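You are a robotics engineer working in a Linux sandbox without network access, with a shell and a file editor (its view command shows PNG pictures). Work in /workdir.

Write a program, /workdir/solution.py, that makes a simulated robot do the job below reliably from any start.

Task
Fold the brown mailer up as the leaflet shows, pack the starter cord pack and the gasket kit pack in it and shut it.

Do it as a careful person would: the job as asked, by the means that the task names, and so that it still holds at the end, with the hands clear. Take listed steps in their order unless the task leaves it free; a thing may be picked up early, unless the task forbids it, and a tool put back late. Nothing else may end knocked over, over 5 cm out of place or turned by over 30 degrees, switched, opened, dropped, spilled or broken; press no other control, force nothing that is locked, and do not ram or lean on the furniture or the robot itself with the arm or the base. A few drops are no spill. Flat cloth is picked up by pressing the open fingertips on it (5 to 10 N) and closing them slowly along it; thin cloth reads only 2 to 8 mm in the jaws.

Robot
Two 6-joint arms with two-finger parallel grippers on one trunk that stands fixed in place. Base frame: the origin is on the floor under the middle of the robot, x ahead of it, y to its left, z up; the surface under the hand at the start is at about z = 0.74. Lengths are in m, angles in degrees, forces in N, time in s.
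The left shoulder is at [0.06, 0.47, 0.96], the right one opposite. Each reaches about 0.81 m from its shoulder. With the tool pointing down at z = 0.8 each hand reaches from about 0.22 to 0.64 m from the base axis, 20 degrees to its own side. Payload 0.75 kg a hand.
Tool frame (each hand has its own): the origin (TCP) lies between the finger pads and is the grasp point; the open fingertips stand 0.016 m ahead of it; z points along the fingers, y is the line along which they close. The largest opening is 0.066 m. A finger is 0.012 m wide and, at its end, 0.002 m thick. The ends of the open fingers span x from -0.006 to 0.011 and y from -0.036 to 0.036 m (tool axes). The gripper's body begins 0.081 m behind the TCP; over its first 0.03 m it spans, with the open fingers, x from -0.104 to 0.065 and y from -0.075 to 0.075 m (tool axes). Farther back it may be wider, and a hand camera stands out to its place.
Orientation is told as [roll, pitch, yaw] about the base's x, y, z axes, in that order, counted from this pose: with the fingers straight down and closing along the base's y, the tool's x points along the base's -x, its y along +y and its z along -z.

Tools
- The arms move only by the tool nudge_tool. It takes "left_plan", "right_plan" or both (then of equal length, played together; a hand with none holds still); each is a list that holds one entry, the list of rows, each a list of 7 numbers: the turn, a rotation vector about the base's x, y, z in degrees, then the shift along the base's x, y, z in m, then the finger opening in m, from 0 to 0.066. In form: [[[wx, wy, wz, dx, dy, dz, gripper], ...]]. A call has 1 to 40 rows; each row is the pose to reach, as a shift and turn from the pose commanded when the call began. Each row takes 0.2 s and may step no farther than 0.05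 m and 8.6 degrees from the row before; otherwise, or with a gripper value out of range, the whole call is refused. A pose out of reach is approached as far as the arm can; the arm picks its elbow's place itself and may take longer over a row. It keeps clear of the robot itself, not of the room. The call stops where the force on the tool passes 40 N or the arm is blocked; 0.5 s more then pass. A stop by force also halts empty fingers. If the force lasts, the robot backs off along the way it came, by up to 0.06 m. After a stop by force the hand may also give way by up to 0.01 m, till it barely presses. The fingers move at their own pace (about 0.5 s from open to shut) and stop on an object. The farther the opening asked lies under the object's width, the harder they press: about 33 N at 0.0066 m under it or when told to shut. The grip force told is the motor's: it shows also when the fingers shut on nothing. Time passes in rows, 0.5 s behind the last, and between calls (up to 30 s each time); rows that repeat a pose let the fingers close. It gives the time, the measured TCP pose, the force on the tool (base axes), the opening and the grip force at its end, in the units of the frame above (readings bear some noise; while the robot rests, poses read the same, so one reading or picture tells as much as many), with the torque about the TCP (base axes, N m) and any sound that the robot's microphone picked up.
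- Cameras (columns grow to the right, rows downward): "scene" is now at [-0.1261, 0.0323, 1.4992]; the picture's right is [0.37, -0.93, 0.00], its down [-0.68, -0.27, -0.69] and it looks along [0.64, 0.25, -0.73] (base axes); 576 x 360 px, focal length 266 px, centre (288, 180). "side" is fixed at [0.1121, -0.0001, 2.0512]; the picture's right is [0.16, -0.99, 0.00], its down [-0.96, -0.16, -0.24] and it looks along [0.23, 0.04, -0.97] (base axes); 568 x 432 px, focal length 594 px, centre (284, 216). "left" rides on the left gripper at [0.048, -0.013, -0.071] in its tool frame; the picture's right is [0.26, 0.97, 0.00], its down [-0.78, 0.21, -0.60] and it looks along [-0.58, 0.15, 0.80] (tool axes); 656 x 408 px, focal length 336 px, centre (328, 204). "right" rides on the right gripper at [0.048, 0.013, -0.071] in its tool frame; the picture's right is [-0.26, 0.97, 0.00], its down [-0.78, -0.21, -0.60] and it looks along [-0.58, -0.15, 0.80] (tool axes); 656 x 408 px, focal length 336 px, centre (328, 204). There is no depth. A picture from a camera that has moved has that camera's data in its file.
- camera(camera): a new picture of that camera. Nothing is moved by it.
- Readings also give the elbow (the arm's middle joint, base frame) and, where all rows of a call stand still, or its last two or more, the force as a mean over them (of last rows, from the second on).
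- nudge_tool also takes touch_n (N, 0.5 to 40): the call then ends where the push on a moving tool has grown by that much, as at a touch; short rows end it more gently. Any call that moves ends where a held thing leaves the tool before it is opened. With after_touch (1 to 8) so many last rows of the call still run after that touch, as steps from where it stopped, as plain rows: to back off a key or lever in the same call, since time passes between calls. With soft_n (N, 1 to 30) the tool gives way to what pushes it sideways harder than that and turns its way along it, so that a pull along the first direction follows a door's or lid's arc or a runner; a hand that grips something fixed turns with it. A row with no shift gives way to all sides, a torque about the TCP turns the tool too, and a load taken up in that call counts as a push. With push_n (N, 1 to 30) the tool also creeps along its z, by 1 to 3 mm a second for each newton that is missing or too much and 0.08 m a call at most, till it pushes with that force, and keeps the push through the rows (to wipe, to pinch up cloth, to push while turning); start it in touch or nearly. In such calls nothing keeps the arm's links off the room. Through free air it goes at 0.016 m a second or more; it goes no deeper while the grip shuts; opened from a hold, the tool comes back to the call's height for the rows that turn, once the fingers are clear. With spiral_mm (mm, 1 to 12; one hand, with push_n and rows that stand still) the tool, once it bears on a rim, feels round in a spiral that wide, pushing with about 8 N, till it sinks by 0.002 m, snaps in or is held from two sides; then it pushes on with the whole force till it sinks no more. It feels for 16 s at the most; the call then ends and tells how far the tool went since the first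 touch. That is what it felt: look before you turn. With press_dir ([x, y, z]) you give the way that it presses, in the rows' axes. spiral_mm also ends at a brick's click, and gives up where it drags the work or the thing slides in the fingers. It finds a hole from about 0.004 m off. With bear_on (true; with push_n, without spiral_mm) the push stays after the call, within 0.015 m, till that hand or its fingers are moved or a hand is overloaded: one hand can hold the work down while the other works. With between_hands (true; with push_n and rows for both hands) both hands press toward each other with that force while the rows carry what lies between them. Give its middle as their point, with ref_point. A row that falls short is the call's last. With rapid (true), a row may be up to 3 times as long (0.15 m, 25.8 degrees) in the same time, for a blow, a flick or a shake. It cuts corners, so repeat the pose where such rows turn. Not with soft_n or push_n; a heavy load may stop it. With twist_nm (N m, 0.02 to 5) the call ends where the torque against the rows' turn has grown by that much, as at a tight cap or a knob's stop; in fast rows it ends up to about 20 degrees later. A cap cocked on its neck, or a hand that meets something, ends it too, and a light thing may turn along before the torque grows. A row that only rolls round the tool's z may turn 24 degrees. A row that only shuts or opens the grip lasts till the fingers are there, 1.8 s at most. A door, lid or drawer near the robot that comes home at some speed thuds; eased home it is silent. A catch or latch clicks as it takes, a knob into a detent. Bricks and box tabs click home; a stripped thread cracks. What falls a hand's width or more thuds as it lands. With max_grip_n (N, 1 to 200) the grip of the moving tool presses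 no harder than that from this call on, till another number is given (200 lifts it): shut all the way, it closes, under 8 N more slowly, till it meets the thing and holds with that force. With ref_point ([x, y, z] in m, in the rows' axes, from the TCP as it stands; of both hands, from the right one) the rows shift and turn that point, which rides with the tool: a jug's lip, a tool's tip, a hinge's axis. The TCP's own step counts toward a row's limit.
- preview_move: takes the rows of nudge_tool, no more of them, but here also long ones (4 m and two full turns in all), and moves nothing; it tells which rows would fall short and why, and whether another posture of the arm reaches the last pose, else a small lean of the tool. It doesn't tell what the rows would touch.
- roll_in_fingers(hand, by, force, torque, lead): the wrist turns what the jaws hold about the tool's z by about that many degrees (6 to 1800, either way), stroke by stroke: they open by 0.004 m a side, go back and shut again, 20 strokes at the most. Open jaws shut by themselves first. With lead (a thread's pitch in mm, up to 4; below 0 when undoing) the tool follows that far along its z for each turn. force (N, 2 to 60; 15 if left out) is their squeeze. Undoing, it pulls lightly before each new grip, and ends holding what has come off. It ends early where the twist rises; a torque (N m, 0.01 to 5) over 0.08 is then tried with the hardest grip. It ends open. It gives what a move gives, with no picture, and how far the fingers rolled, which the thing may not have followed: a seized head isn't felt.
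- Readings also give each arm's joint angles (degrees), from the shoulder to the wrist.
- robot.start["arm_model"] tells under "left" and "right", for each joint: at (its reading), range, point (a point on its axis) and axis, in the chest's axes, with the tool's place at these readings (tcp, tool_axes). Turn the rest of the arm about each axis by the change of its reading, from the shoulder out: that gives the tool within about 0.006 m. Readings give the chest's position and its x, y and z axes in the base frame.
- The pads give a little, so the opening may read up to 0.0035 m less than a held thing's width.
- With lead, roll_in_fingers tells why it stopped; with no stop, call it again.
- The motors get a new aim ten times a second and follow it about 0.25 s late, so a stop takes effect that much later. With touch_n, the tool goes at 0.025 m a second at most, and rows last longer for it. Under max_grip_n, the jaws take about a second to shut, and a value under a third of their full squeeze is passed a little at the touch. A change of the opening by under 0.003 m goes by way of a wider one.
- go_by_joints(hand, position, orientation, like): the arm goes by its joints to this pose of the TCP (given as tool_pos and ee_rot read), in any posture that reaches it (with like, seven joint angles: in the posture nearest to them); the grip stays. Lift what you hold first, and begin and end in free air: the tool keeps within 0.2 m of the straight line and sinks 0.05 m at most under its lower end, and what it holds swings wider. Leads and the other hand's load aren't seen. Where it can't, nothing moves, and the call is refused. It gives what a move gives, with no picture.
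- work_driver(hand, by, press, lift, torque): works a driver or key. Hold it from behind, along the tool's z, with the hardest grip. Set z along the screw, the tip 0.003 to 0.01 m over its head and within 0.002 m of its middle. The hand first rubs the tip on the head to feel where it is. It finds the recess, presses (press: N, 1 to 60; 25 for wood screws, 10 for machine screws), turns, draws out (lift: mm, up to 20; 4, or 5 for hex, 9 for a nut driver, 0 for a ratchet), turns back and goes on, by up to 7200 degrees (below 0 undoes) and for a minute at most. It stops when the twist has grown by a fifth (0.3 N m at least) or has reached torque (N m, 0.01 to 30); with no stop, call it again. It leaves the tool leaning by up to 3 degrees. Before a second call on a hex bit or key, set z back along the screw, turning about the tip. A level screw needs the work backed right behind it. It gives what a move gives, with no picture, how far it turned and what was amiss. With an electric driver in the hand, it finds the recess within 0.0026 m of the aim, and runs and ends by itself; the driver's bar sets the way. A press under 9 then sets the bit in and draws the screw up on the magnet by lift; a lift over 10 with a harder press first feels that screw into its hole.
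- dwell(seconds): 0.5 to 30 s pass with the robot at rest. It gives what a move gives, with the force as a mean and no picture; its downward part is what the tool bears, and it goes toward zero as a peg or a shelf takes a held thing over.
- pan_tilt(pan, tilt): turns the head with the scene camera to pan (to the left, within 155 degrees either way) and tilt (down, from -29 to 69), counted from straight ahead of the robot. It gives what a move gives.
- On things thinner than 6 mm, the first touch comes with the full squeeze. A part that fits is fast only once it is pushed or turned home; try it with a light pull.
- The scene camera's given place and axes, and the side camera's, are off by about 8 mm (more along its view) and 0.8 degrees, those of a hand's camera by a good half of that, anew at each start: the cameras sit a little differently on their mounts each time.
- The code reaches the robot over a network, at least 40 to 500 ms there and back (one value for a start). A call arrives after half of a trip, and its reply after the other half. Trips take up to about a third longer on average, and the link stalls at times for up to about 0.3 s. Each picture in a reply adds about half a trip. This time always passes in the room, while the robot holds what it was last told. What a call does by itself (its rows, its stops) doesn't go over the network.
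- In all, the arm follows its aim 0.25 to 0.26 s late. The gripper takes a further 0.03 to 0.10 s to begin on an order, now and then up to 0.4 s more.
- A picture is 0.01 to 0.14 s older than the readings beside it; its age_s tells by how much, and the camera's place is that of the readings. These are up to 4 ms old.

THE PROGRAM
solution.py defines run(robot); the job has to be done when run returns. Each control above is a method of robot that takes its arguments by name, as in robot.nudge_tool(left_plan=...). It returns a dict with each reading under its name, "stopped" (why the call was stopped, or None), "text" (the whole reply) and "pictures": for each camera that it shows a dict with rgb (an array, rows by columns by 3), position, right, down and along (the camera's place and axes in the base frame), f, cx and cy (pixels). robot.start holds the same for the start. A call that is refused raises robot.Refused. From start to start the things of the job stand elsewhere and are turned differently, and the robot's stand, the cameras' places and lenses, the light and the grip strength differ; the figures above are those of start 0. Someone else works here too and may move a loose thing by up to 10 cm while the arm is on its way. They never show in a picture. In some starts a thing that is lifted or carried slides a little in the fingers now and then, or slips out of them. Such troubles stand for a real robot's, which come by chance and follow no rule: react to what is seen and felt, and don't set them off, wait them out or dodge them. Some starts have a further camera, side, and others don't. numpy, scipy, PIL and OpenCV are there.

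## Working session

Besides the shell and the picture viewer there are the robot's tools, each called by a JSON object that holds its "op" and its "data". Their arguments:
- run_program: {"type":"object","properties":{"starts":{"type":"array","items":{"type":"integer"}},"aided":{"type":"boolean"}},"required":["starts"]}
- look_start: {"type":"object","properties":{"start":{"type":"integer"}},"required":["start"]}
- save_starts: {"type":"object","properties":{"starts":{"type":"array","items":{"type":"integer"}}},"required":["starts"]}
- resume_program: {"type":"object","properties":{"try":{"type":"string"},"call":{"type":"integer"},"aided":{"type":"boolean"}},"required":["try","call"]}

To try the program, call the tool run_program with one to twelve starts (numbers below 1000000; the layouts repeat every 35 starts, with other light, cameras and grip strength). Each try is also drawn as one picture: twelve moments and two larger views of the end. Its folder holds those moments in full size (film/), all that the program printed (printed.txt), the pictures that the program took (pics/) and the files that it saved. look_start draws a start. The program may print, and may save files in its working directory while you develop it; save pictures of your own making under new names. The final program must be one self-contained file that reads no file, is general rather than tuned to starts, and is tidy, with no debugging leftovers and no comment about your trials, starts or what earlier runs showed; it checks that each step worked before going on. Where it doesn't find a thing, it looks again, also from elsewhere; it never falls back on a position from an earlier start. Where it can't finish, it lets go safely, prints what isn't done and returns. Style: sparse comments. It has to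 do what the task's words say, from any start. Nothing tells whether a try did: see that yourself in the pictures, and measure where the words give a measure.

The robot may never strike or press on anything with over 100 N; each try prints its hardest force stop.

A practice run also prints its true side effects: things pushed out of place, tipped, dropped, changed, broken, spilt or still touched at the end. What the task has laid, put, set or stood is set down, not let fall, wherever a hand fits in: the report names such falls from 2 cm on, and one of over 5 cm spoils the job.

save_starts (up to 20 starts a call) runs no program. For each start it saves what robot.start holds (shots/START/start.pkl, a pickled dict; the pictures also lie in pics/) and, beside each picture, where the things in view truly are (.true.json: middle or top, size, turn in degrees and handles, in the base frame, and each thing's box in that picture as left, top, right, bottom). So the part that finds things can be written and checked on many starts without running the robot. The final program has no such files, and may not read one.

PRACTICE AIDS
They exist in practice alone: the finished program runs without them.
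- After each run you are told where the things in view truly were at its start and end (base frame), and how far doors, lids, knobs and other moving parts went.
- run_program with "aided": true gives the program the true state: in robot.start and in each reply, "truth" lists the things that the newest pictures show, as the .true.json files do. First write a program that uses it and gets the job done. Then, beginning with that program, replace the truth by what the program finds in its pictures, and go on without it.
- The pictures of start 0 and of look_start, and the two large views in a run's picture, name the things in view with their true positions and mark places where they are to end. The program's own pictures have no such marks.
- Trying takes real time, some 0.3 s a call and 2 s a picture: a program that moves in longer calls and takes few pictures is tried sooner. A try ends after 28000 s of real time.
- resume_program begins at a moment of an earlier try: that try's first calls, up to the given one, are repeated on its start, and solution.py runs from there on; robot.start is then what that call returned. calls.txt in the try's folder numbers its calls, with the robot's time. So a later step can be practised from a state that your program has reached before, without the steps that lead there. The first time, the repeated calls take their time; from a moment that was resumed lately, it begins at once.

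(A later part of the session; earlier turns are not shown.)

```bash
cd /workdir/dev; cat kin.py model.py arm.py plan.py
```

```text
import numpy as np
from scipy.spatial.transform import Rotation as Rot

DOWN = np.diag([-1.0, 1.0, -1.0])
SIGN = {"left": 1.0, "right": -1.0}
UPPER, FORE, HAND = np.hypot(0.3, 0.06), 0.3, 0.2
KINK = np.degrees(np.arctan2(0.06, 0.3))


def unit(v):
    v = np.asarray(v, float)
    return v / np.linalg.norm(v)


def rot(axis, deg):
    axis = np.eye(3)["xyz".index(axis)] if isinstance(axis, str) else unit(axis)
    return Rot.from_rotvec(axis * np.radians(deg)).as_matrix()


def from_rpy(rpy):
    return Rot.from_euler("xyz", rpy, degrees=True).as_matrix() @ DOWN


def to_rpy(R):
    return Rot.from_matrix(R @ DOWN).as_euler("xyz", degrees=True)


def pose(p, R):
    T = np.eye(4)
    T[:3, :3], T[:3, 3] = R, p
    return T


def shoulder(hand):
    return np.array([0.06, 0.47 * SIGN[hand], 0.96])


def fk(hand, q):
    s = -SIGN[hand]
    R1 = rot("z", s * q[0])
    R2 = R1 @ rot("y", q[1])
    e = shoulder(hand) + R2 @ [0.06, 0, 0.3]
    R3 = R2 @ rot("y", q[2])
    w = e + R3 @ [0, 0, FORE]
    R6 = R3 @ rot("z", s * q[3]) @ rot("y", q[4]) @ rot("z", s * q[5])
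    return pose(w + R6 @ [0, 0, HAND], R6), e, w


def ik(hand, T, flip=False):
    s = -SIGN[hand]
    d = T[:3, 3] - HAND * T[:3, 2] - shoulder(hand)
    r, L = np.hypot(d[0], d[1]), np.linalg.norm(d)
    if L >= UPPER + FORE:
        return None
    q1 = s * np.degrees(np.arctan2(d[1], d[0]))
    a = np.degrees(np.arccos((UPPER**2 + L**2 - FORE**2) / (2 * UPPER * L)))
    b = np.degrees(np.arccos((L**2 - UPPER**2 - FORE**2) / (2 * UPPER * FORE)))
    q2 = np.degrees(np.arctan2(r, d[2])) - a - KINK
    q3 = b + KINK
    W = (rot("z", s * q1) @ rot("y", q2 + q3)).T @ T[:3, :3]
    u, v, w = Rot.from_matrix(W).as_euler("ZYZ", degrees=True)
    if flip:
        u, v, w = u - 180 * np.sign(u), -v, w - 180 * np.sign(w)
    return np.array([q1, q2, q3, s * u, v, s * w])


def jacobian(hand, q):
    s = -SIGN[hand]
    T, e, w = fk(hand, q)
    R1 = rot("z", s * q[0])
    R3 = R1 @ rot("y", q[1] + q[2])
    axes = [np.array([0, 0, s]), R1[:, 1], R1[:, 1], s * R3[:, 2], (R3 @ rot("z", s * q[3]))[:, 1], s * T[:3, 2]]
    at = [shoulder(hand)] * 2 + [e, w, w, w]
    return np.array([[*np.cross(a, T[:3, 3] - p), *a] for a, p in zip(axes, at)]).T
import copy
import cv2

THICK = 0.003


def _mirror(pts):
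    return [(x, -y) for x, y in pts[::-1]]


def _panels():
    # name: parent, a point on the crease, its axis, outline in the flat blank (mm)
    notch = [(-119.5 + 10 * np.cos(a), 10 * np.sin(a)) for a in np.radians([90, 54, 18, -18, -54, -90])]
    corner = [(263.5 + 22 * np.sin(a), 55 + 22 * np.cos(a)) for a in np.radians([0, 22.5, 45, 67.5, 90])]
    P = {
        "base": (None, None, None, [(-56.5, -93.2), (56.5, -93.2), (56.5, 93.2), (-56.5, 93.2)]),
        "front": ("base", (-56.5, 0), (0, 1, 0), [(-56.5, -90), (-56.5, 90), (-119.5, 90)] + notch + [(-119.5, -90)]),
        "back": ("base", (56.5, 0), (0, -1, 0), [(56.5, -90), (119.6, -90), (119.6, 90), (56.5, 90)]),
        "lid": ("back", (119.6, 0), (0, -1, 0), [(119.6, -82), (229.3, -82), (229.3, 82), (119.6, 82)]),
        "tuck": ("lid", (229.3, 0), (0, -1, 0), [(229.3, -77)] + _mirror(corner)[::-1] + corner[::-1] + [(229.3, 77)]),
    }
    ear = [(59.5, 90), (117.3, 90), (115.5, 116), (101, 141.5), (62.8, 141.5), (59.5, 138)]
    sides = {
        "fear": ("front", 90, [(-x, y) for x, y in ear[::-1]]),
        "bear": ("back", 90, ear),
        "outer": ("base", 93.2, [(-57.5, 93.2), (57.5, 93.2), (57.5, 156.3), (-57.5, 156.3)]),
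        "top": ("outer", 156.3, [(-53.4, 156.3), (53.4, 156.3), (53.4, 163.2), (-53.4, 163.2)]),
        "inner": ("top", 163.2, [(-53.4, 163.2), (53.4, 163.2), (50.5, 223.4), (-50.5, 223.4)]),
        "wing": ("lid", 82, [(121.5, 82), (221.5, 82), (203, 135), (168, 135), (152, 125.7), (136, 112), (125, 96)]),
    }
    for name, (parent, y, pts) in sides.items():
        for side, s in (("L", 1), ("R", -1)):
            P[name + side] = (parent + side if parent in sides else parent, (0, s * y), (s, 0, 0), pts if s > 0 else _mirror(pts))
    out = {}
    for k, (parent, at, axis, pts) in P.items():
        pts = np.array(pts, float) / 1000
        if np.sum(pts[:, 0] * np.roll(pts[:, 1], -1) - pts[:, 1] * np.roll(pts[:, 0], -1)) < 0:
            pts = pts[::-1]
        out[k] = (parent, at and np.array([*at, 0.0]) / 1000, axis, np.column_stack([pts, np.zeros(len(pts))]))
    return out


PANELS = _panels()


def fold(angles):
    T = {"base": np.eye(4)}
    for k, (parent, at, axis, _) in PANELS.items():
        if parent:
            R = rot(axis, angles.get(k, 0.0))
            T[k] = T[parent] @ pose(at - R @ at, R)
    return T


def apply(T, X):
    return np.asarray(X) @ T[:3, :3].T + T[:3, 3]


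def inv(T):
    return pose(-T[:3, :3].T @ T[:3, 3], T[:3, :3].T)


def twist(v):
    return pose(v[3:6], Rot.from_rotvec(v[:3]).as_matrix())
HANDS = ("left", "right")
OPEN = 0.066
STICK = np.array([0.15, 1.02, 0.48, 0.17, 0.24, 0.21])
SPRING = np.array([130, 265, 227, 35, 37, 10.4])
LIMITS = np.array([(-170, 170), (-100, 68), (20, 175), (-170, 170), (-104, 122), (-172, 172)])


class Failed(Exception):
    pass


def between(A, B, t):
    turn = Rot.from_matrix(B[:3, :3] @ A[:3, :3].T).as_rotvec()
    return pose(A[:3, 3] + t * (B[:3, 3] - A[:3, 3]), Rot.from_rotvec(t * turn).as_matrix() @ A[:3, :3])


def apart(A, B):
    return np.linalg.norm(B[:3, 3] - A[:3, 3]), np.degrees(Rot.from_matrix(B[:3, :3] @ A[:3, :3].T).magnitude())


def shift(T, d):
    return pose(T[:3, 3] + d, T[:3, :3])


def tool(z, y):
    z = unit(z)
    y = unit(np.asarray(y, float) - np.dot(y, z) * z)
    return np.column_stack([np.cross(y, z), y, z])


def sag(q):
    """Degrees by which gravity bends the shoulder and the elbow beyond their command."""
    up, fore = np.sin(np.radians([q[1] + KINK, q[1] + q[2]]))
    return np.array([0, 0.38 + 0.95 * up + 0.35 * fore, 0.33 * fore, -0.15, 0, 0])


class Arm:
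    """One arm: its calibration, and the command that the robot holds for it."""

    def __init__(self, name):
        self.name, self.sign = name, SIGN[name]
        self.errors = np.zeros(12)
        self.mount = MOUNT[name]
        self.grip, self.gap, self.flip = OPEN, OPEN, False
        self.cmd = self.aim = self.q = None
        self.unsure = False

    def stand(self, errors=None):
        e, c = self.errors if errors is None else errors, shoulder(self.name)
        R = Rot.from_rotvec(e[6:9]).as_matrix()
        return pose(c - R @ c + e[9:12], R)

    def true(self, q, errors=None):
        e = self.errors if errors is None else errors
        return self.stand(e) @ fk(self.name, q + e[:6])[0]

    def joints_for(self, T, flip=None):
        q = ik(self.name, inv(self.stand()) @ T, self.flip if flip is None else flip)
        if q is None:
            raise Failed(f"the {self.name} hand can't reach {np.round(T[:3, 3], 2)}")
        return q - self.errors[:6]

    def reaches(self, T, flip=None):
        try:
            q = self.joints_for(T, flip)
        except Failed:
            return False
        return bool(np.all((q > LIMITS[:, 0]) & (q < LIMITS[:, 1])))

    def pressing(self, T, force):
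        """The aim with which the tool, held up at T, pushes with this force."""
        q = self.joints_for(T)
        return self.true(q + np.degrees(jacobian(self.name, q)[:3].T @ force / SPRING))

    @property
    def at(self):
        return self.true(self.q)


class Rig:
    """The robot, moved and seen in true poses."""

    def __init__(self, robot):
        self.robot, self.arms = robot, {h: Arm(h) for h in HANDS}
        self.clicks, self.white, self.scene = 0, {}, None
        self.note(robot.start)
        for h, a in self.arms.items():
            a.cmd, a.aim = self.told(h), a.at

    def told(self, h):
        return pose(self.r[h + "_tool_pos"], from_rpy(self.r[h + "_ee_rot"]))

    def note(self, reply):
        self.r = reply
        self.clicks += reply["text"].partition("heard:")[2].count("click")
        for h, a in self.arms.items():
            read = np.delete(reply[h + "_joint angles"], 2)
            a.flip, a.gap = bool(read[4] < 0), reply[h + "_finger_gap"]
            q = ik(h, self.told(h), a.flip)
            a.q = q if q is not None and np.abs(q - read).max() < 0.7 else read
        return reply

    def look(self, *cameras):
        self.wait(0.5)
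        views = [View(self.robot.camera(camera=c)["pictures"][c], self.white.get(c)) for c in cameras]
        for camera, view in zip(cameras, views):
            self.white[camera], view.camera = view.white, camera
            view.postures = {h: (a.q, a.gap) for h, a in self.arms.items()}
        return [self.locate(view) for view in views]

    def locate(self, view):
        """Gives the view its camera's pose, and blanks out the robot in it."""
        if view.camera in HANDS:
            view.pose = self.arms[view.camera].true(view.postures[view.camera][0]) @ self.arms[view.camera].mount
        elif self.scene is not None:
            view.pose = self.scene
        view.home, view.hidden[:] = view.pose, 0
        for h, (q, gap) in view.postures.items():
            for s in (1, -1):
                view.paint(view.hidden, apply(self.arms[h].true(q), (FINGER_HULL + [0, gap / 2, 0]) * [1, s, 1]))
            centres, radii = spheres(self.arms[h], q, gap, jaws=False)
            Y = apply(inv(view.pose), centres[0])
            for y, uv, r in zip(Y, view.project(Y), radii):
                if h != view.camera and y[2] > 2 * r and np.abs(uv).max() < 2000:
                    cv2.circle(view.hidden, tuple(map(int, uv)), int(1.15 * view.f * r * np.linalg.norm(y) / y[2] ** 2), 1, -1)
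        if view.camera not in HANDS:
            view.paint(view.hidden, np.array([(x, y, PLATE[1]) for x in (0.05, PLATE[0]) for y in (-0.7, 0.7)]))
        view.hidden = cv2.dilate(view.hidden, np.ones((7, 7) if view.camera in HANDS else (3, 3), np.uint8))
        return view

    def head(self, pan, tilt):
        self.note(self.robot.pan_tilt(pan=pan, tilt=tilt))
        self.scene = None

    def wait(self, seconds):
        self.note(self.robot.dwell(seconds=seconds))

    def command(self, h, C, flip=None):
        like = np.insert(ik(h, C, self.arms[h].flip if flip is None else flip), 2, 0.0)
        try:
            self.note(self.robot.go_by_joints(hand=h, position=C[:3, 3].tolist(), orientation=to_rpy(C[:3, :3]).tolist(), like=like.tolist()))
        except self.robot.Refused:
            return False
        self.arms[h].cmd, self.arms[h].unsure = C, False
        return True

    def jump(self, h, q):
        if not self.command(h, fk(h, q - sag(q))[0], q[4] < 0):
            raise Failed(f"the {h} arm found no way")
        self.arms[h].aim = self.arms[h].true(q)

    def commands(self, h, poses):
        """The poses to command so that the true tool follows the given ones in spite of friction and sag."""
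        a, out = self.arms[h], []
        last, way = a.q, np.zeros(6)
        for T in poses:
            q = a.joints_for(T)
            way = np.clip(way + (q - last) / 0.06, -1, 1)
            last = q
            out.append(fk(h, q + way * STICK - sag(q))[0])
        return out

    def move(self, step=0.03, turn=7.0, hold=0, grip=None, by_joints=False, **options):
        """Takes the true tools through the poses given as left= and right=, with one opening for each or for all."""
        ways = {h: options.pop(h) for h in HANDS if h in options}
        ways = {h: [w] if isinstance(w, np.ndarray) else list(w) for h, w in ways.items()}
        for h in ways:
            if self.arms[h].unsure:
                self.command(h, self.arms[h].cmd)
        count = len(next(iter(ways.values())))
        poses, gaps = {h: [self.arms[h].aim] for h in ways}, {h: [self.arms[h].grip] for h in ways}
        for k in range(count):
            ends = {h: (poses[h][-1], w[k]) for h, w in ways.items()}
            n = max(max(d / step, t / turn) for d, t in (apart(*e) for e in ends.values()))
            if by_joints:
                n = max(n, *(np.abs(self.arms[h].joints_for(A) - self.arms[h].joints_for(B)).max() / turn for h, (A, B) in ends.items()))
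            n = max(1, int(np.ceil(n - 1e-6)))
            for h, (A, B) in ends.items():
                a, parts = self.arms[h], (np.arange(n) + 1) / n
                if by_joints:
                    qa, qb = a.joints_for(A), a.joints_for(B)
                    poses[h] += [a.true(qa + (qb - qa) * t) for t in parts]
                else:
                    poses[h] += [between(A, B, t) for t in parts]
                g = (grip or {}).get(h, a.grip)
                gaps[h] += [g] * n if np.isscalar(g) else list(gaps[h][-1] + (g[k] - gaps[h][-1]) * parts)
        for g in gaps.values():
            for i in range(1, len(g) - 1):
                if min(abs(g[i] - g[i - 1]), abs(g[-1] - g[i]) or 1) < 0.0033:
                    g[i] = g[i - 1]
        poses, gaps = ({h: p[1:] + p[-1:] * hold for h, p in d.items()} for d in (poses, gaps))
        wanted = {h: [self.arms[h].cmd] + self.commands(h, p) for h, p in poses.items()}
        rows = []
        for i in range(len(next(iter(poses.values())))):
            n = int(max(max(d / 0.049, t / 8.4) for d, t in (apart(c[i], c[i + 1]) for c in wanted.values()))) + 1
            rows += [{h: (between(c[i], c[i + 1], (k + 1) / n), poses[h][i], gaps[h][i]) for h, c in wanted.items()} for k in range(n)]
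        for i in range(0, len(rows), 40):
            if stopped := self.send(rows[i:i + 40], options):
                return stopped

    def send(self, rows, options):
        plans = {}
        for h in rows[0]:
            C = self.arms[h].cmd
            plans[h + "_plan"] = [[[*np.degrees(Rot.from_matrix(T[:3, :3] @ C[:3, :3].T).as_rotvec()).tolist(),
                                    *(T[:3, 3] - C[:3, 3]).tolist(), float(np.clip(g, 0, OPEN))] for T, _, g in (r[h] for r in rows)]]
        reply = self.note(self.robot.nudge_tool(**plans, **options))
        stopped = reply["stopped"] or next((line for line in reply["text"].splitlines() if "out of reach" in line), None)
        for h, a in self.arms.items():
            if h in rows[0]:
                a.cmd, a.aim, a.grip = (fk(h, a.q - sag(a.q))[0], a.at, rows[-1][h][2]) if stopped else rows[-1][h]
        if stopped:
            for h, a in self.arms.items():
                a.unsure = not self.command(h, a.cmd)
        return stopped


def calibrate(arms, sights, blank):
    """Fits each arm's joint offsets and stand, and the blank's place, to sights of (hand, joints, M, information)."""
    spread = np.r_[3, 2, 3, 8, 3, 5, [0.006] * 3, [0.005] * 3]
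    slack = np.diag([0.0012] * 3 + [0.0004] * 3) ** 2
    roots = [np.linalg.cholesky(np.linalg.inv(np.linalg.inv(info + 1e-3 * np.eye(6)) + slack)).T for _, _, _, info in sights]

    def misses(x):
        B = flat(*x[24:])
        return [L @ untwist(M @ inv(B) @ arms[h].true(q, x[12 * HANDS.index(h):][:12]) @ arms[h].mount) for (h, q, M, _), L in zip(sights, roots)]

    def cost(x):
        return np.concatenate([m / (1 + m @ m / 40) ** 0.25 for m in misses(x)] + [x[:24] / np.tile(spread, 2), (x[24:] - blank) / [0.05, 0.05, 10]])

    x = least_squares(cost, np.r_[arms["left"].errors, arms["right"].errors, blank], x_scale=np.r_[spread, spread, 0.01, 0.01, 2]).x
    for i, h in enumerate(HANDS):
        arms[h].errors = x[12 * i:12 * i + 12]
    return x[24:], np.array([np.linalg.norm(m) for m in misses(x)])
from scipy.sparse.csgraph import dijkstra

REST = np.array([24, -7, 103, 12, 80, -72.0])
BODY = np.array([(x, y, -90, 22) for x in (-9, 9) for y in range(-60, 61, 20)] + [(-82, 0, -105, 29), (-50, 0, -115, 24), (44, 0, -82, 26)]
                + [(0, 0, z, 35) for z in (-130, -165, -200, -230)]) / 1000
JAW = np.array([(3, 1, 11, 5), (3, 3, 2, 8), (3, 6, -12, 13), (3, 11, -32, 20), (3, 13, -54, 26)]) / 1000


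def spheres(arm, Q, gap, jaws=True):
    """Centres (postures x spheres x 3) and radii of the spheres that cover a hand and its forearm."""
    s, Q = -arm.sign, np.atleast_2d(Q) + arm.errors[:6]
    fore = Rot.from_euler("ZY", np.column_stack([s * Q[:, 0], Q[:, 1] + Q[:, 2]]), degrees=True)
    R = (fore * Rot.from_euler("ZYZ", Q[:, 3:] * [s, 1, s], degrees=True)).as_matrix()
    elbow = shoulder(arm.name) + Rot.from_euler("ZY", Q[:, :2] * [s, 1], degrees=True).apply([0.06, 0, 0.3])
    line = elbow[:, None] + np.linspace(0, FORE, 8)[:, None] * fore.apply([0, 0, 1])[:, None]
    jaw = JAW + [0, gap / 2, 0, 0]
    hand = np.vstack([BODY, jaw, jaw * [1, -1, 1, 1]]) if jaws else BODY
    centres = line[:, -1:] + np.einsum("nij,kj->nki", R, hand[:, :3] + [0, 0, HAND])
    return apply(arm.stand(), np.hstack([centres, line])), np.r_[hand[:, 3], [0.035] * 8]


class Room:
    """What a flying hand must keep clear of: the furniture, the mailer, the packs and the other arm."""

    def __init__(self, frames, balls):
        self.frames, self.balls = {k: inv(F) for k, F in frames.items()}, balls

    def clearance(self, C, r):
        x, z = C[..., 0], C[..., 2]
        d = [z - TABLE, np.hypot(np.maximum(x - PLATE[0], 0), np.maximum(z - PLATE[1], 0)), 0.63 + 0.15 * (z - TABLE) - x]
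        d.append((np.linalg.norm(C[..., None, :] - self.balls[:, :3], axis=-1) - self.balls[:, 3]).min(-1))
        for k, M in self.frames.items():
            Y = apply(M, C)
            d.append(np.hypot(np.maximum(SLABS[k].outside(Y), 0), Y[..., 2]) - THICK / 2)
        return (np.min(d, 0) - r).min(-1)

    def route(self, arm, goal, gap, load=None):
        """Postures on a short way to the goal posture, with room to spare."""

        def free(Q):
            C, r = spheres(arm, Q, gap)
            if load:
                C, r = np.hstack([C, (C[:, len(BODY), None] + C[:, len(BODY) + len(JAW), None]) / 2]), np.r_[r, load]
            return self.clearance(C, r)

        ends = [arm.joints_for(arm.aim), goal]
        tight = free(ends)

        def cost(a, b):
            Q = np.linspace(a, b, int(np.abs((b - a) * [1, 1, 1, 0.6, 0.6, 0.3]).max() / 1.5) + 2)
            need = np.min([t - 0.001 + 0.0012 * np.abs(Q - e).max(1) for t, e in zip(tight, ends)] + [np.full(len(Q), 0.022)], 0)
            return 5 + np.abs(b - a).max() + 4e4 * np.maximum(need - free(Q), 0).max()

        if cost(*ends) < 5.1 + np.abs(ends[0] - ends[1]).max():
            return [goal]
        nodes = ends + [np.r_[REST[:5], q[5]] for q in ends] + [np.r_[REST[:3] + [-5, -10, 10], q[3:]] for q in ends]
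        for q in ends:
            T = arm.true(q)
            for back, up, out in ((0.05, 0, 0), (0, 0.05, 0), (0.1, 0, 0), (0, 0.11, 0), (0, 0.04, 0.08), (0, 0.1, 0.12), (0.05, 0.05, 0.16)):
                via = shift(T, -back * T[:3, 2] + [0, out * arm.sign, up])
                if arm.reaches(via, q[4] < 0):
                    nodes.append(arm.joints_for(via, q[4] < 0))
        costs = np.array([[cost(a, b) if i < k else 0 for k, b in enumerate(nodes)] for i, a in enumerate(nodes)])
        before = dijkstra(costs, directed=False, indices=1, return_predecessors=True)[1]
        way = [before[0]]
        while way[-1] != 1:
            way.append(before[way[-1]])
        return [nodes[i] for i in way]
```

```bash
cd /workdir/dev; cat see.py; cat build.sh sum.sh both.sh obs.py t63.py
```

```text
from scipy.ndimage import map_coordinates
from scipy.optimize import least_squares

TABLE = 0.74
MID = TABLE + THICK / 2
UP = np.array([0, 0, 1.0])
PLATE = (0.175, 0.84)
PACKS = {1: (0.090, 0.052, 0.019), -1: (0.076, 0.050, 0.018)}
MOUNT = {h: pose([0.048, -0.0128 * s, -0.0712 - 0.0008 * s], Rot.from_matrix(
    [[0.256 * s, -0.7757, -0.5769], [0.9667, 0.2054 * s, 0.1527 * s], [0, -0.5968, 0.8024]]).as_matrix()) for h, s in SIGN.items()}
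FINGER = np.array([[16.5, 19.6, -25], [8.2, 2.4, 15.6], [8.2, 0, 15.6], [-1.5, 0, 15.6], [-21.5, 5.5, -40]]) / 1000
FINGER_HULL = np.array([(8.2, 0, 16), (8.2, 2.4, 16), (-1.5, 0, 16), (-1.5, 2.4, 16), (26, 5, -40), (19, 21, -30), (22, 24, -40),
                        (-21.5, 5, -40), (-16, 24, -40), (31, 6, -52), (31, 25, -52), (-26, 6, -52), (-26, 25, -52)]) / 1000


def flat(x, y, yaw, z=MID):
    return pose([x, y, z], rot("z", yaw))


def place(B):
    return np.r_[B[:2, 3], np.degrees(np.arctan2(B[1, 0], B[0, 0]))]


def untwist(T):
    return np.r_[Rot.from_matrix(T[:3, :3]).as_rotvec(), T[:3, 3]]


class Slab:
    """A flat convex piece, with points along its rim and their outward normals."""

    def __init__(self, corners, thick, spacing):
        self.thick, X, N = thick, [], []
        self.corners = np.vstack([corners + z * thick * UP for z in (-0.5, 0.5)])
        for a, b in zip(corners, np.roll(corners, -1, 0)):
            n = max(1, int(np.linalg.norm(b - a) / spacing))
            X += [a + (k + 0.5) / n * (b - a) for k in range(n)]
            N += [np.cross(unit(b - a), UP)] * n
        self.rim, self.normals = np.array(X), np.array(N)
        hull = cv2.convexHull(corners[:, :2].astype(np.float32))[:, 0]
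        sides = [[b[1] - a[1], a[0] - b[0], 0, a[1] * b[0] - a[0] * b[1]] / np.linalg.norm(b - a) for a, b in zip(hull, np.roll(hull, -1, 0))]
        self.planes = np.array(sides + [(0, 0, z, -thick / 2) for z in (1, -1)])

    def outside(self, Y):
        return (Y[..., :2] @ self.planes[:-2, :2].T + self.planes[:-2, 3]).max(-1)


SLABS = {k: Slab(p[3], THICK, 0.005) for k, p in PANELS.items()}
SLABS.update({s: Slab(np.array([(-1, -1, 0), (1, -1, 0), (1, 1, 0), (-1, 1, 0)]) * size / 2, size[2], 0.003) for s, size in PACKS.items()})


def placed(B, angles):
    return {k: B @ F for k, F in fold(angles).items()}


class View:
    def __init__(self, pic, white=None):
        self.f, self.c = pic["f"], np.array([pic["cx"], pic["cy"]]) - 0.5
        self.pose = pose(pic["position"], Rot.from_matrix(np.column_stack([pic["right"], pic["down"], pic["along"]])).as_matrix())
        self.rgb = cv2.GaussianBlur(np.asarray(pic["rgb"], np.float32), (0, 0), 0.7)
        self.grey = self.rgb.mean(2)
        self.hidden = np.zeros(self.grey.shape, np.uint8)
        self.white = self.table_colour() if white is None else white
        R, G, B = (self.rgb / self.white).transpose(2, 0, 1)
        glare = np.clip((self.rgb[..., 0] - 232) / 20, 0, 1)
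        self.tint = {"card": np.clip((R - B) / (R + B + 30) / 0.16 + 0.7 * glare, 0, 1),
                     1: np.clip((G - np.maximum(R, B)) / (G + 30) / 0.2, 0, 1), -1: np.clip((B - R) / (B + 30) / 0.35, 0, 1)}
        self.shade = np.log(self.grey + 20)
        self.sharp = {"card": (R - 0.8 * B) / (cv2.blur(R, (15, 15)) + 30) / 0.35,
                      1: (G - R) / (cv2.blur(G, (9, 9)) + 30) / 0.3, -1: (B - R) / (cv2.blur(B, (9, 9)) + 30) / 0.4}

    def table_colour(self):
        spots = np.mgrid[0.25:0.56:0.01, -0.3:0.55:0.01, TABLE:1].reshape(3, -1).T
        uv = self.pixels(spots)
        u, v = uv[self.clear(uv)].astype(int).T
        colours = self.rgb[v, u] / self.grey[v, u, None].clip(1)
        colours = colours[(self.grey[v, u] > 60) & (self.rgb[v, u, 0] < 240)]
        order = np.argsort(colours[:, 0] - colours[:, 2])
        return np.median(colours[order[len(order) // 10:len(order) // 2]], 0).astype(np.float32)

    def project(self, Y):
        return Y[..., :2] / np.maximum(Y[..., 2:], 1e-3) * self.f + self.c

    def pixels(self, X):
        return self.project(apply(inv(self.pose), X))

    def reach(self, length, X):
        """The pixels that this length makes at X."""
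        return float(np.clip(np.ceil(length * self.f / np.linalg.norm(X - self.pose[:3, 3])), 2, 25))

    def paint(self, mask, X):
        cv2.fillConvexPoly(mask, cv2.convexHull(np.clip(self.pixels(X) * 8, -1e5, 1e5).astype(np.int32)), 1, shift=3)

    def clear(self, uv, margin=4, mask=None):
        H, W = self.grey.shape
        ok = (uv[:, 0] > margin) & (uv[:, 0] < W - margin - 1) & (uv[:, 1] > margin) & (uv[:, 1] < H - margin - 1)
        u, v = np.round(uv[ok]).astype(int).T
        ok[ok] = (self.hidden if mask is None else mask)[v, u] == 0
        return ok

    def outline(self, frames, whole=False, every=1):
        """Points on the slabs' visible edges: places, outward normals across the view, slabs, and whether another slab lies behind."""
        points, planes, origin = [], [], self.pose[:3, 3]
        for i, (k, F) in enumerate(frames.items()):
            slab, eye = SLABS[k], (origin - F[:3, 3]) @ F[:3, :3]
            rim, normals, up = slab.rim[::every], slab.normals[::every], np.sign(eye[2]) * UP
            facing = ((eye - rim) * normals).sum(1, keepdims=True)
            far = rim - np.sign(facing) * slab.thick / 2 * up
            near = far if k in PACKS else rim + THICK / 2 * up
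            across = normals * abs(eye[2]) - facing * up
            points.append(np.hstack([apply(F, far), apply(F, near), across @ F[:3, :3].T, np.full((len(rim), 1), i)]))
            P = np.column_stack([slab.planes[:, :3] @ F[:3, :3].T, slab.planes @ [*eye, 1]]).astype(np.float32)
            planes.append(P[np.argsort(slab.planes[:, :3] @ up)])
        points = np.vstack(points)
        points = points[((points[:, :3] - origin) @ self.pose[:3, 2] > 0.03) & (whole | self.clear(self.pixels(points[:, :3])))]
        X, near, N, owners = points[:, :3], points[:, 3:6], points[:, 6:9], points[:, 9].astype(int)
        N /= np.linalg.norm(N, axis=1, keepdims=True) + 1e-12
        depth = (X - origin) @ self.pose[:3, 2]
        px = depth / self.f
        rays = (X - origin + np.array([-px, np.minimum(2 * px, 0.0015), 2.5 * px, 5 * px])[..., None] * N).astype(np.float32)
        first = np.full(rays.shape[:2], 9.0)
        for i, P in enumerate(planes):
            rate = (P[:, :3] @ rays.reshape(-1, 3).T).reshape(len(P), *first.shape) + 1e-12
            t = -P[:, 3, None, None] / rate
            enter, leave = np.where(rate < 0, t, 0).max(0), np.where(rate > 0, t, 9).min(0)
            first = np.where((enter < leave) & (owners != i), np.minimum(first, enter), first)
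        face = np.array([P[-1] for P in planes])[owners]
        under = np.where(first < 9, -first * (rays * face[:, :3]).sum(2) - face[:, 3], 1)
        ok = ((first[0] - 1) * depth > -0.004) & (under[1:].min(0) > -0.001) & (under[3] > 0.003) & ((first[3] - 1) * depth > -0.004)
        inner = (first[1:] < 9).any(0)
        ok &= ~inner | (first[3] < 9)
        return np.where(inner[:, None], near, X)[ok], N[ok], owners[ok], inner[ok]

    def silhouette(self, frames, whole=False):
        X, N, _, inner = self.outline(frames, whole)
        return X[~inner], N[~inner]

    def contrast(self, colour, moves, X, N, width):
        """For each move of the outline, how much more of the colour lies just inside it than just outside."""
        px = width * self.f / np.median(apply(inv(self.pose), X)[:, 2])
        image = np.pad(np.where(self.hidden, np.nan, cv2.GaussianBlur(self.tint[colour], (0, 0), px / 2)), 1, constant_values=np.nan)
        M, every = (inv(self.pose) @ moves).astype(np.float32), max(1, len(X) // 120)
        sides = []
        for P in (X - width * N, X + width * N):
            uv = self.project(P[::every].astype(np.float32) @ M[:, :3, :3].transpose(0, 2, 1) + M[:, None, :3, 3]) + 1.5
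            sides.append(image[uv[..., 1].clip(0, len(image) - 1).astype(int), uv[..., 0].clip(0, image.shape[1] - 1).astype(int)])
        return np.nansum(sides[0] - sides[1], 1) / sides[0].shape[1]

    def edges(self, image, X, N, reach, signed=True):
        """How far along N (pixels) the image falls (or changes) most steeply, how deeply, and the pixels that a metre along N makes."""
        uv = self.pixels(X)
        along = np.cross(N, X - self.pose[:3, 3])
        d, out = self.pixels(X + 1e-4 * along) - uv, self.pixels(X + 1e-4 * N) - uv
        n = np.column_stack([-d[:, 1], d[:, 0]]) / (np.linalg.norm(d, axis=1)[:, None] + 1e-12)
        gain = (n * out).sum(1) * 1e4
        n *= np.sign(gain)[:, None]
        s = np.arange(-reach - 2, reach + 2.01, 0.5)
        Q = uv[:, None] + s[None, :, None] * n[:, None]
        profile = map_coordinates(image, [Q[..., 1], Q[..., 0]], order=1, mode="nearest")
        fall, s = profile[:, :-4] - profile[:, 4:], s[2:-2]
        fall = np.where(np.reshape(signed, (-1, 1)), fall, np.abs(fall))
        i, j = np.arange(len(X)), (fall * np.exp(-0.5 * (s / reach) ** 2)).argmax(1).clip(2, len(s) - 3)
        w = np.stack([np.maximum(fall[i, j + k] - 0.5 * fall[i, j], 0) for k in range(-2, 3)], 1) + 1e-9
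        off = s[j] + 0.5 * (w @ np.arange(-2, 3)) / w.sum(1)
        return off, fall[i, j] * self.clear(uv + off[:, None] * n), np.abs(gain)

    def settle(self, image, X, N, reach, floor, stiff, start=None):
        """Moves the camera so that the outline lies on the image's edges; gives the misses and the information gained."""
        off, height, gain = self.edges(image, X, N, reach)
        ok, W = height > floor, inv(self.pose)
        g = N[ok] @ W[:3, :3].T * gain[ok, None]
        J = np.hstack([np.cross(apply(W, X[ok]), g), g])
        step = solve(J, off[ok], 0.22 * reach, np.array(stiff), 0 if start is None else untwist(inv(start) @ self.pose))
        self.pose = self.pose @ inv(twist(step))
        miss = off[ok] - J @ step
        return miss, J.T @ (J / (1 + (miss[:, None] / (0.22 * reach)) ** 2))


def solve(J, off, scale, stiff, rest):
    """A robust least-squares step, with springs that draw it toward `rest`."""
    step = np.zeros(J.shape[1])
    for _ in range(5):
        w = 1 / (1 + ((off - J @ step) / scale) ** 2)
        step = np.linalg.solve(J.T @ (J * w[:, None]) + np.diag(stiff), J.T @ (w * off) + stiff * rest)
    return step


def find_mount(hand, views, gap):
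    """The hand camera's true place in the tool frame, from the outline of the open fingers."""
    X, D = [], []
    for s in (1, -1):
        V = (FINGER + [0, gap / 2, 0]) * [1, s, 1]
        for a, b, n in ((0, 1, 24), (2, 3, 8), (3, 4, 24)):
            X.append(V[a] + ((np.arange(n) + 0.5) / n)[:, None] * (V[b] - V[a]))
            D.append(np.tile(s * unit(V[b] - V[a]), (n, 1)))
    X, D, tries = np.vstack(X), np.vstack(D), []
    view, dark = copy.copy(views[0]), -np.mean([v.grey for v in views], 0)
    view.hidden = np.zeros_like(view.hidden)
    for d in [np.zeros(3)] + [0.007 * s * e for e in np.eye(3) for s in (1, -1)]:
        view.pose = MOUNT[hand] @ pose(d, np.eye(3))
        for reach in (40, 40, 25, 12, 6, 3):
            N = np.cross(X - view.pose[:3, 3], D)
            miss, _ = view.settle(dark, X, N / np.linalg.norm(N, axis=1, keepdims=True), reach, 12, [2e4] * 3 + [3e4] * 3, MOUNT[hand])
        tries.append(((np.abs(miss) < 1).sum() / len(X), view.pose))
    return max(tries, key=lambda t: t[0])


def grid(*ranges):
    return np.stack(np.meshgrid(*(np.arange(-n, n + 1) * step for n, step in ranges)), -1).reshape(-1, len(ranges))


def seek(views, colour, frames, centre, far, turn, step):
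    """The slide and turn about the centre that best lays the slabs on that colour, and its score."""
    swing = 6 if colour == "card" else 1500 * step
    steps = grid(*[(round(far / step), step)] * 2, (round(turn / swing), swing))
    moves = np.tile(np.eye(4), (len(steps), 1, 1))
    moves[:, :3, :3] = Rot.from_euler("z", steps[:, 2:], degrees=True).as_matrix()
    moves[:, :2, 3] = centre[:2] + steps[:, :2] - moves[:, :2, :2] @ centre[:2]
    outlines = [(v, *v.silhouette(frames, True)) for v in views]
    score = sum(v.contrast(colour, moves, X, N, step) for v, X, N in outlines if len(X) > 10) + np.zeros(len(moves))
    return moves[score.argmax()], score.max()


def register(view, frames, swing=0):
    """Finds the camera's pose from the mailer's outline; gives the information on it, or None where the outline doesn't fit."""
    X, N = view.silhouette(frames, True)
    if swing and len(X) > 20:
        turns = np.array([view.pose @ pose([0, 0, 0], R) @ inv(view.pose) for R in Rot.from_rotvec(grid(*[(swing // 2, 2)] * 3), degrees=True).as_matrix()])
        view.pose = inv(turns[view.contrast("card", turns, X, N, 0.012).argmax()]) @ view.pose
    for reach in (20, 20, 12, 12) * bool(swing) + (8, 6, 4, 3):
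        X, N = view.silhouette(frames)
        if len(X) < 40:
            return None
        miss, info = view.settle(view.sharp["card"], X, N, reach, 0.15, [1e3] * 3 + [1e4] * 3)
    return info if (np.abs(miss) < 1.5).sum() > 0.55 * len(X) else None
#!/bin/bash
cd /workdir/dev; cat "$@" > ../solution.py; python3 -m py_compile ../solution.py
#!/bin/bash
for d in /workdir/runs/$1_*; do echo "--- $(basename $d)"; grep -E "STOP|Trying|FAILED|DONE|Not done" $d/out.txt | cut -c1-150; grep == $d/out.txt | tail -1; tail -${2:-2} $d/out.txt | cut -c1-200; done
#!/bin/bash
export OMP_NUM_THREADS=1; f=$1; shift; python3 $f 1,10,12 "$@" > /tmp/a.txt 2>&1 & python3 $f 15,20,31 "$@" > /tmp/b.txt 2>&1; wait; cat /tmp/a.txt /tmp/b.txt | cut -c1-170
from data import *
exec(open('job.py').read()); exec(open('main.py').read())
from sheet import sheet
S66=[1,10,12,15,20,31]
def observes(run,n):
    L=load(run,n); out=[]
    for i,e in enumerate(L):
        if 'before' in e:
            out.append(dict(call=i+1,tag=e['tag'],state=e['before'],pics={x['cam']:x['pictures'][x['cam']] for x in L[i-2:i+1]}))
    return out
def restore(o,scene=None):
    J,A,R,T=pickle.loads(o['state'])
    rig=Rig.__new__(Rig); rig.__dict__.update(R); rig.arms={h:Arm(h) for h in HANDS}; rig.scene=scene
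    for h in HANDS: rig.arms[h].__dict__.update(A[h])
    j=Packer(rig); j.__dict__.update(J)
    views=[]
    for c,p in o['pics'].items():
        v=View(p,rig.white[c]); v.camera=c; v.postures={h:(a.q,a.gap) for h,a in rig.arms.items()}; views.append(rig.locate(v))
    T['Bc']=T['C']@T['B']
    return j,views,T
def draw(v,frames,k=2,crop=True):
    im=cv2.resize(np.clip(v.rgb[...,::-1],0,255).astype(np.uint8),None,fx=k,fy=k,interpolation=cv2.INTER_CUBIC)
    hid=cv2.resize(v.hidden,None,fx=k,fy=k,interpolation=cv2.INTER_NEAREST); im[hid>0]=im[hid>0]*0.6+np.array([60,0,0])
    X,N,o,inner=v.outline(frames)
    U=(v.pixels(X)+.5)*k-.5
    for u,i in zip(U,inner): cv2.circle(im,tuple((u*8).astype(int).tolist()),7 if k<5 else 14,(255,0,255) if i else (0,255,0),-1,cv2.LINE_AA,3)
    if crop and len(U)>3:
        lo=np.maximum(U.min(0)-30,0).astype(int); hi=(U.max(0)+30).astype(int); im=im[lo[1]:hi[1],lo[0]:hi[0]]
    return im
from t64 import *
ims=[];lab=[]
for a in sys.argv[1].split(','):
    n,c=map(int,a.split(':')); O=observes(66,n); j,V,T=restore(O[0]); register(V[0],placed(j.B,{}),4); scene=V[0].pose
    o=[o for o in O if o['call']==c][0]; j,V,T=restore(o,scene); d=fix(o,j,T)
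    F=follow([v for v in V if v.camera=='scene' or SIGN[v.camera] not in j.holding],j.B,j.angles,d); print(a,F.share,{k:(round(F.angles[k],1),T['A'][k]) for k in d})
    for v in F.views: ims.append(draw(v,placed(F.B,F.angles),4)); lab.append(f"{a} {o['tag']} {v.camera}")
sheet(ims,3,640,labels=lab)
```

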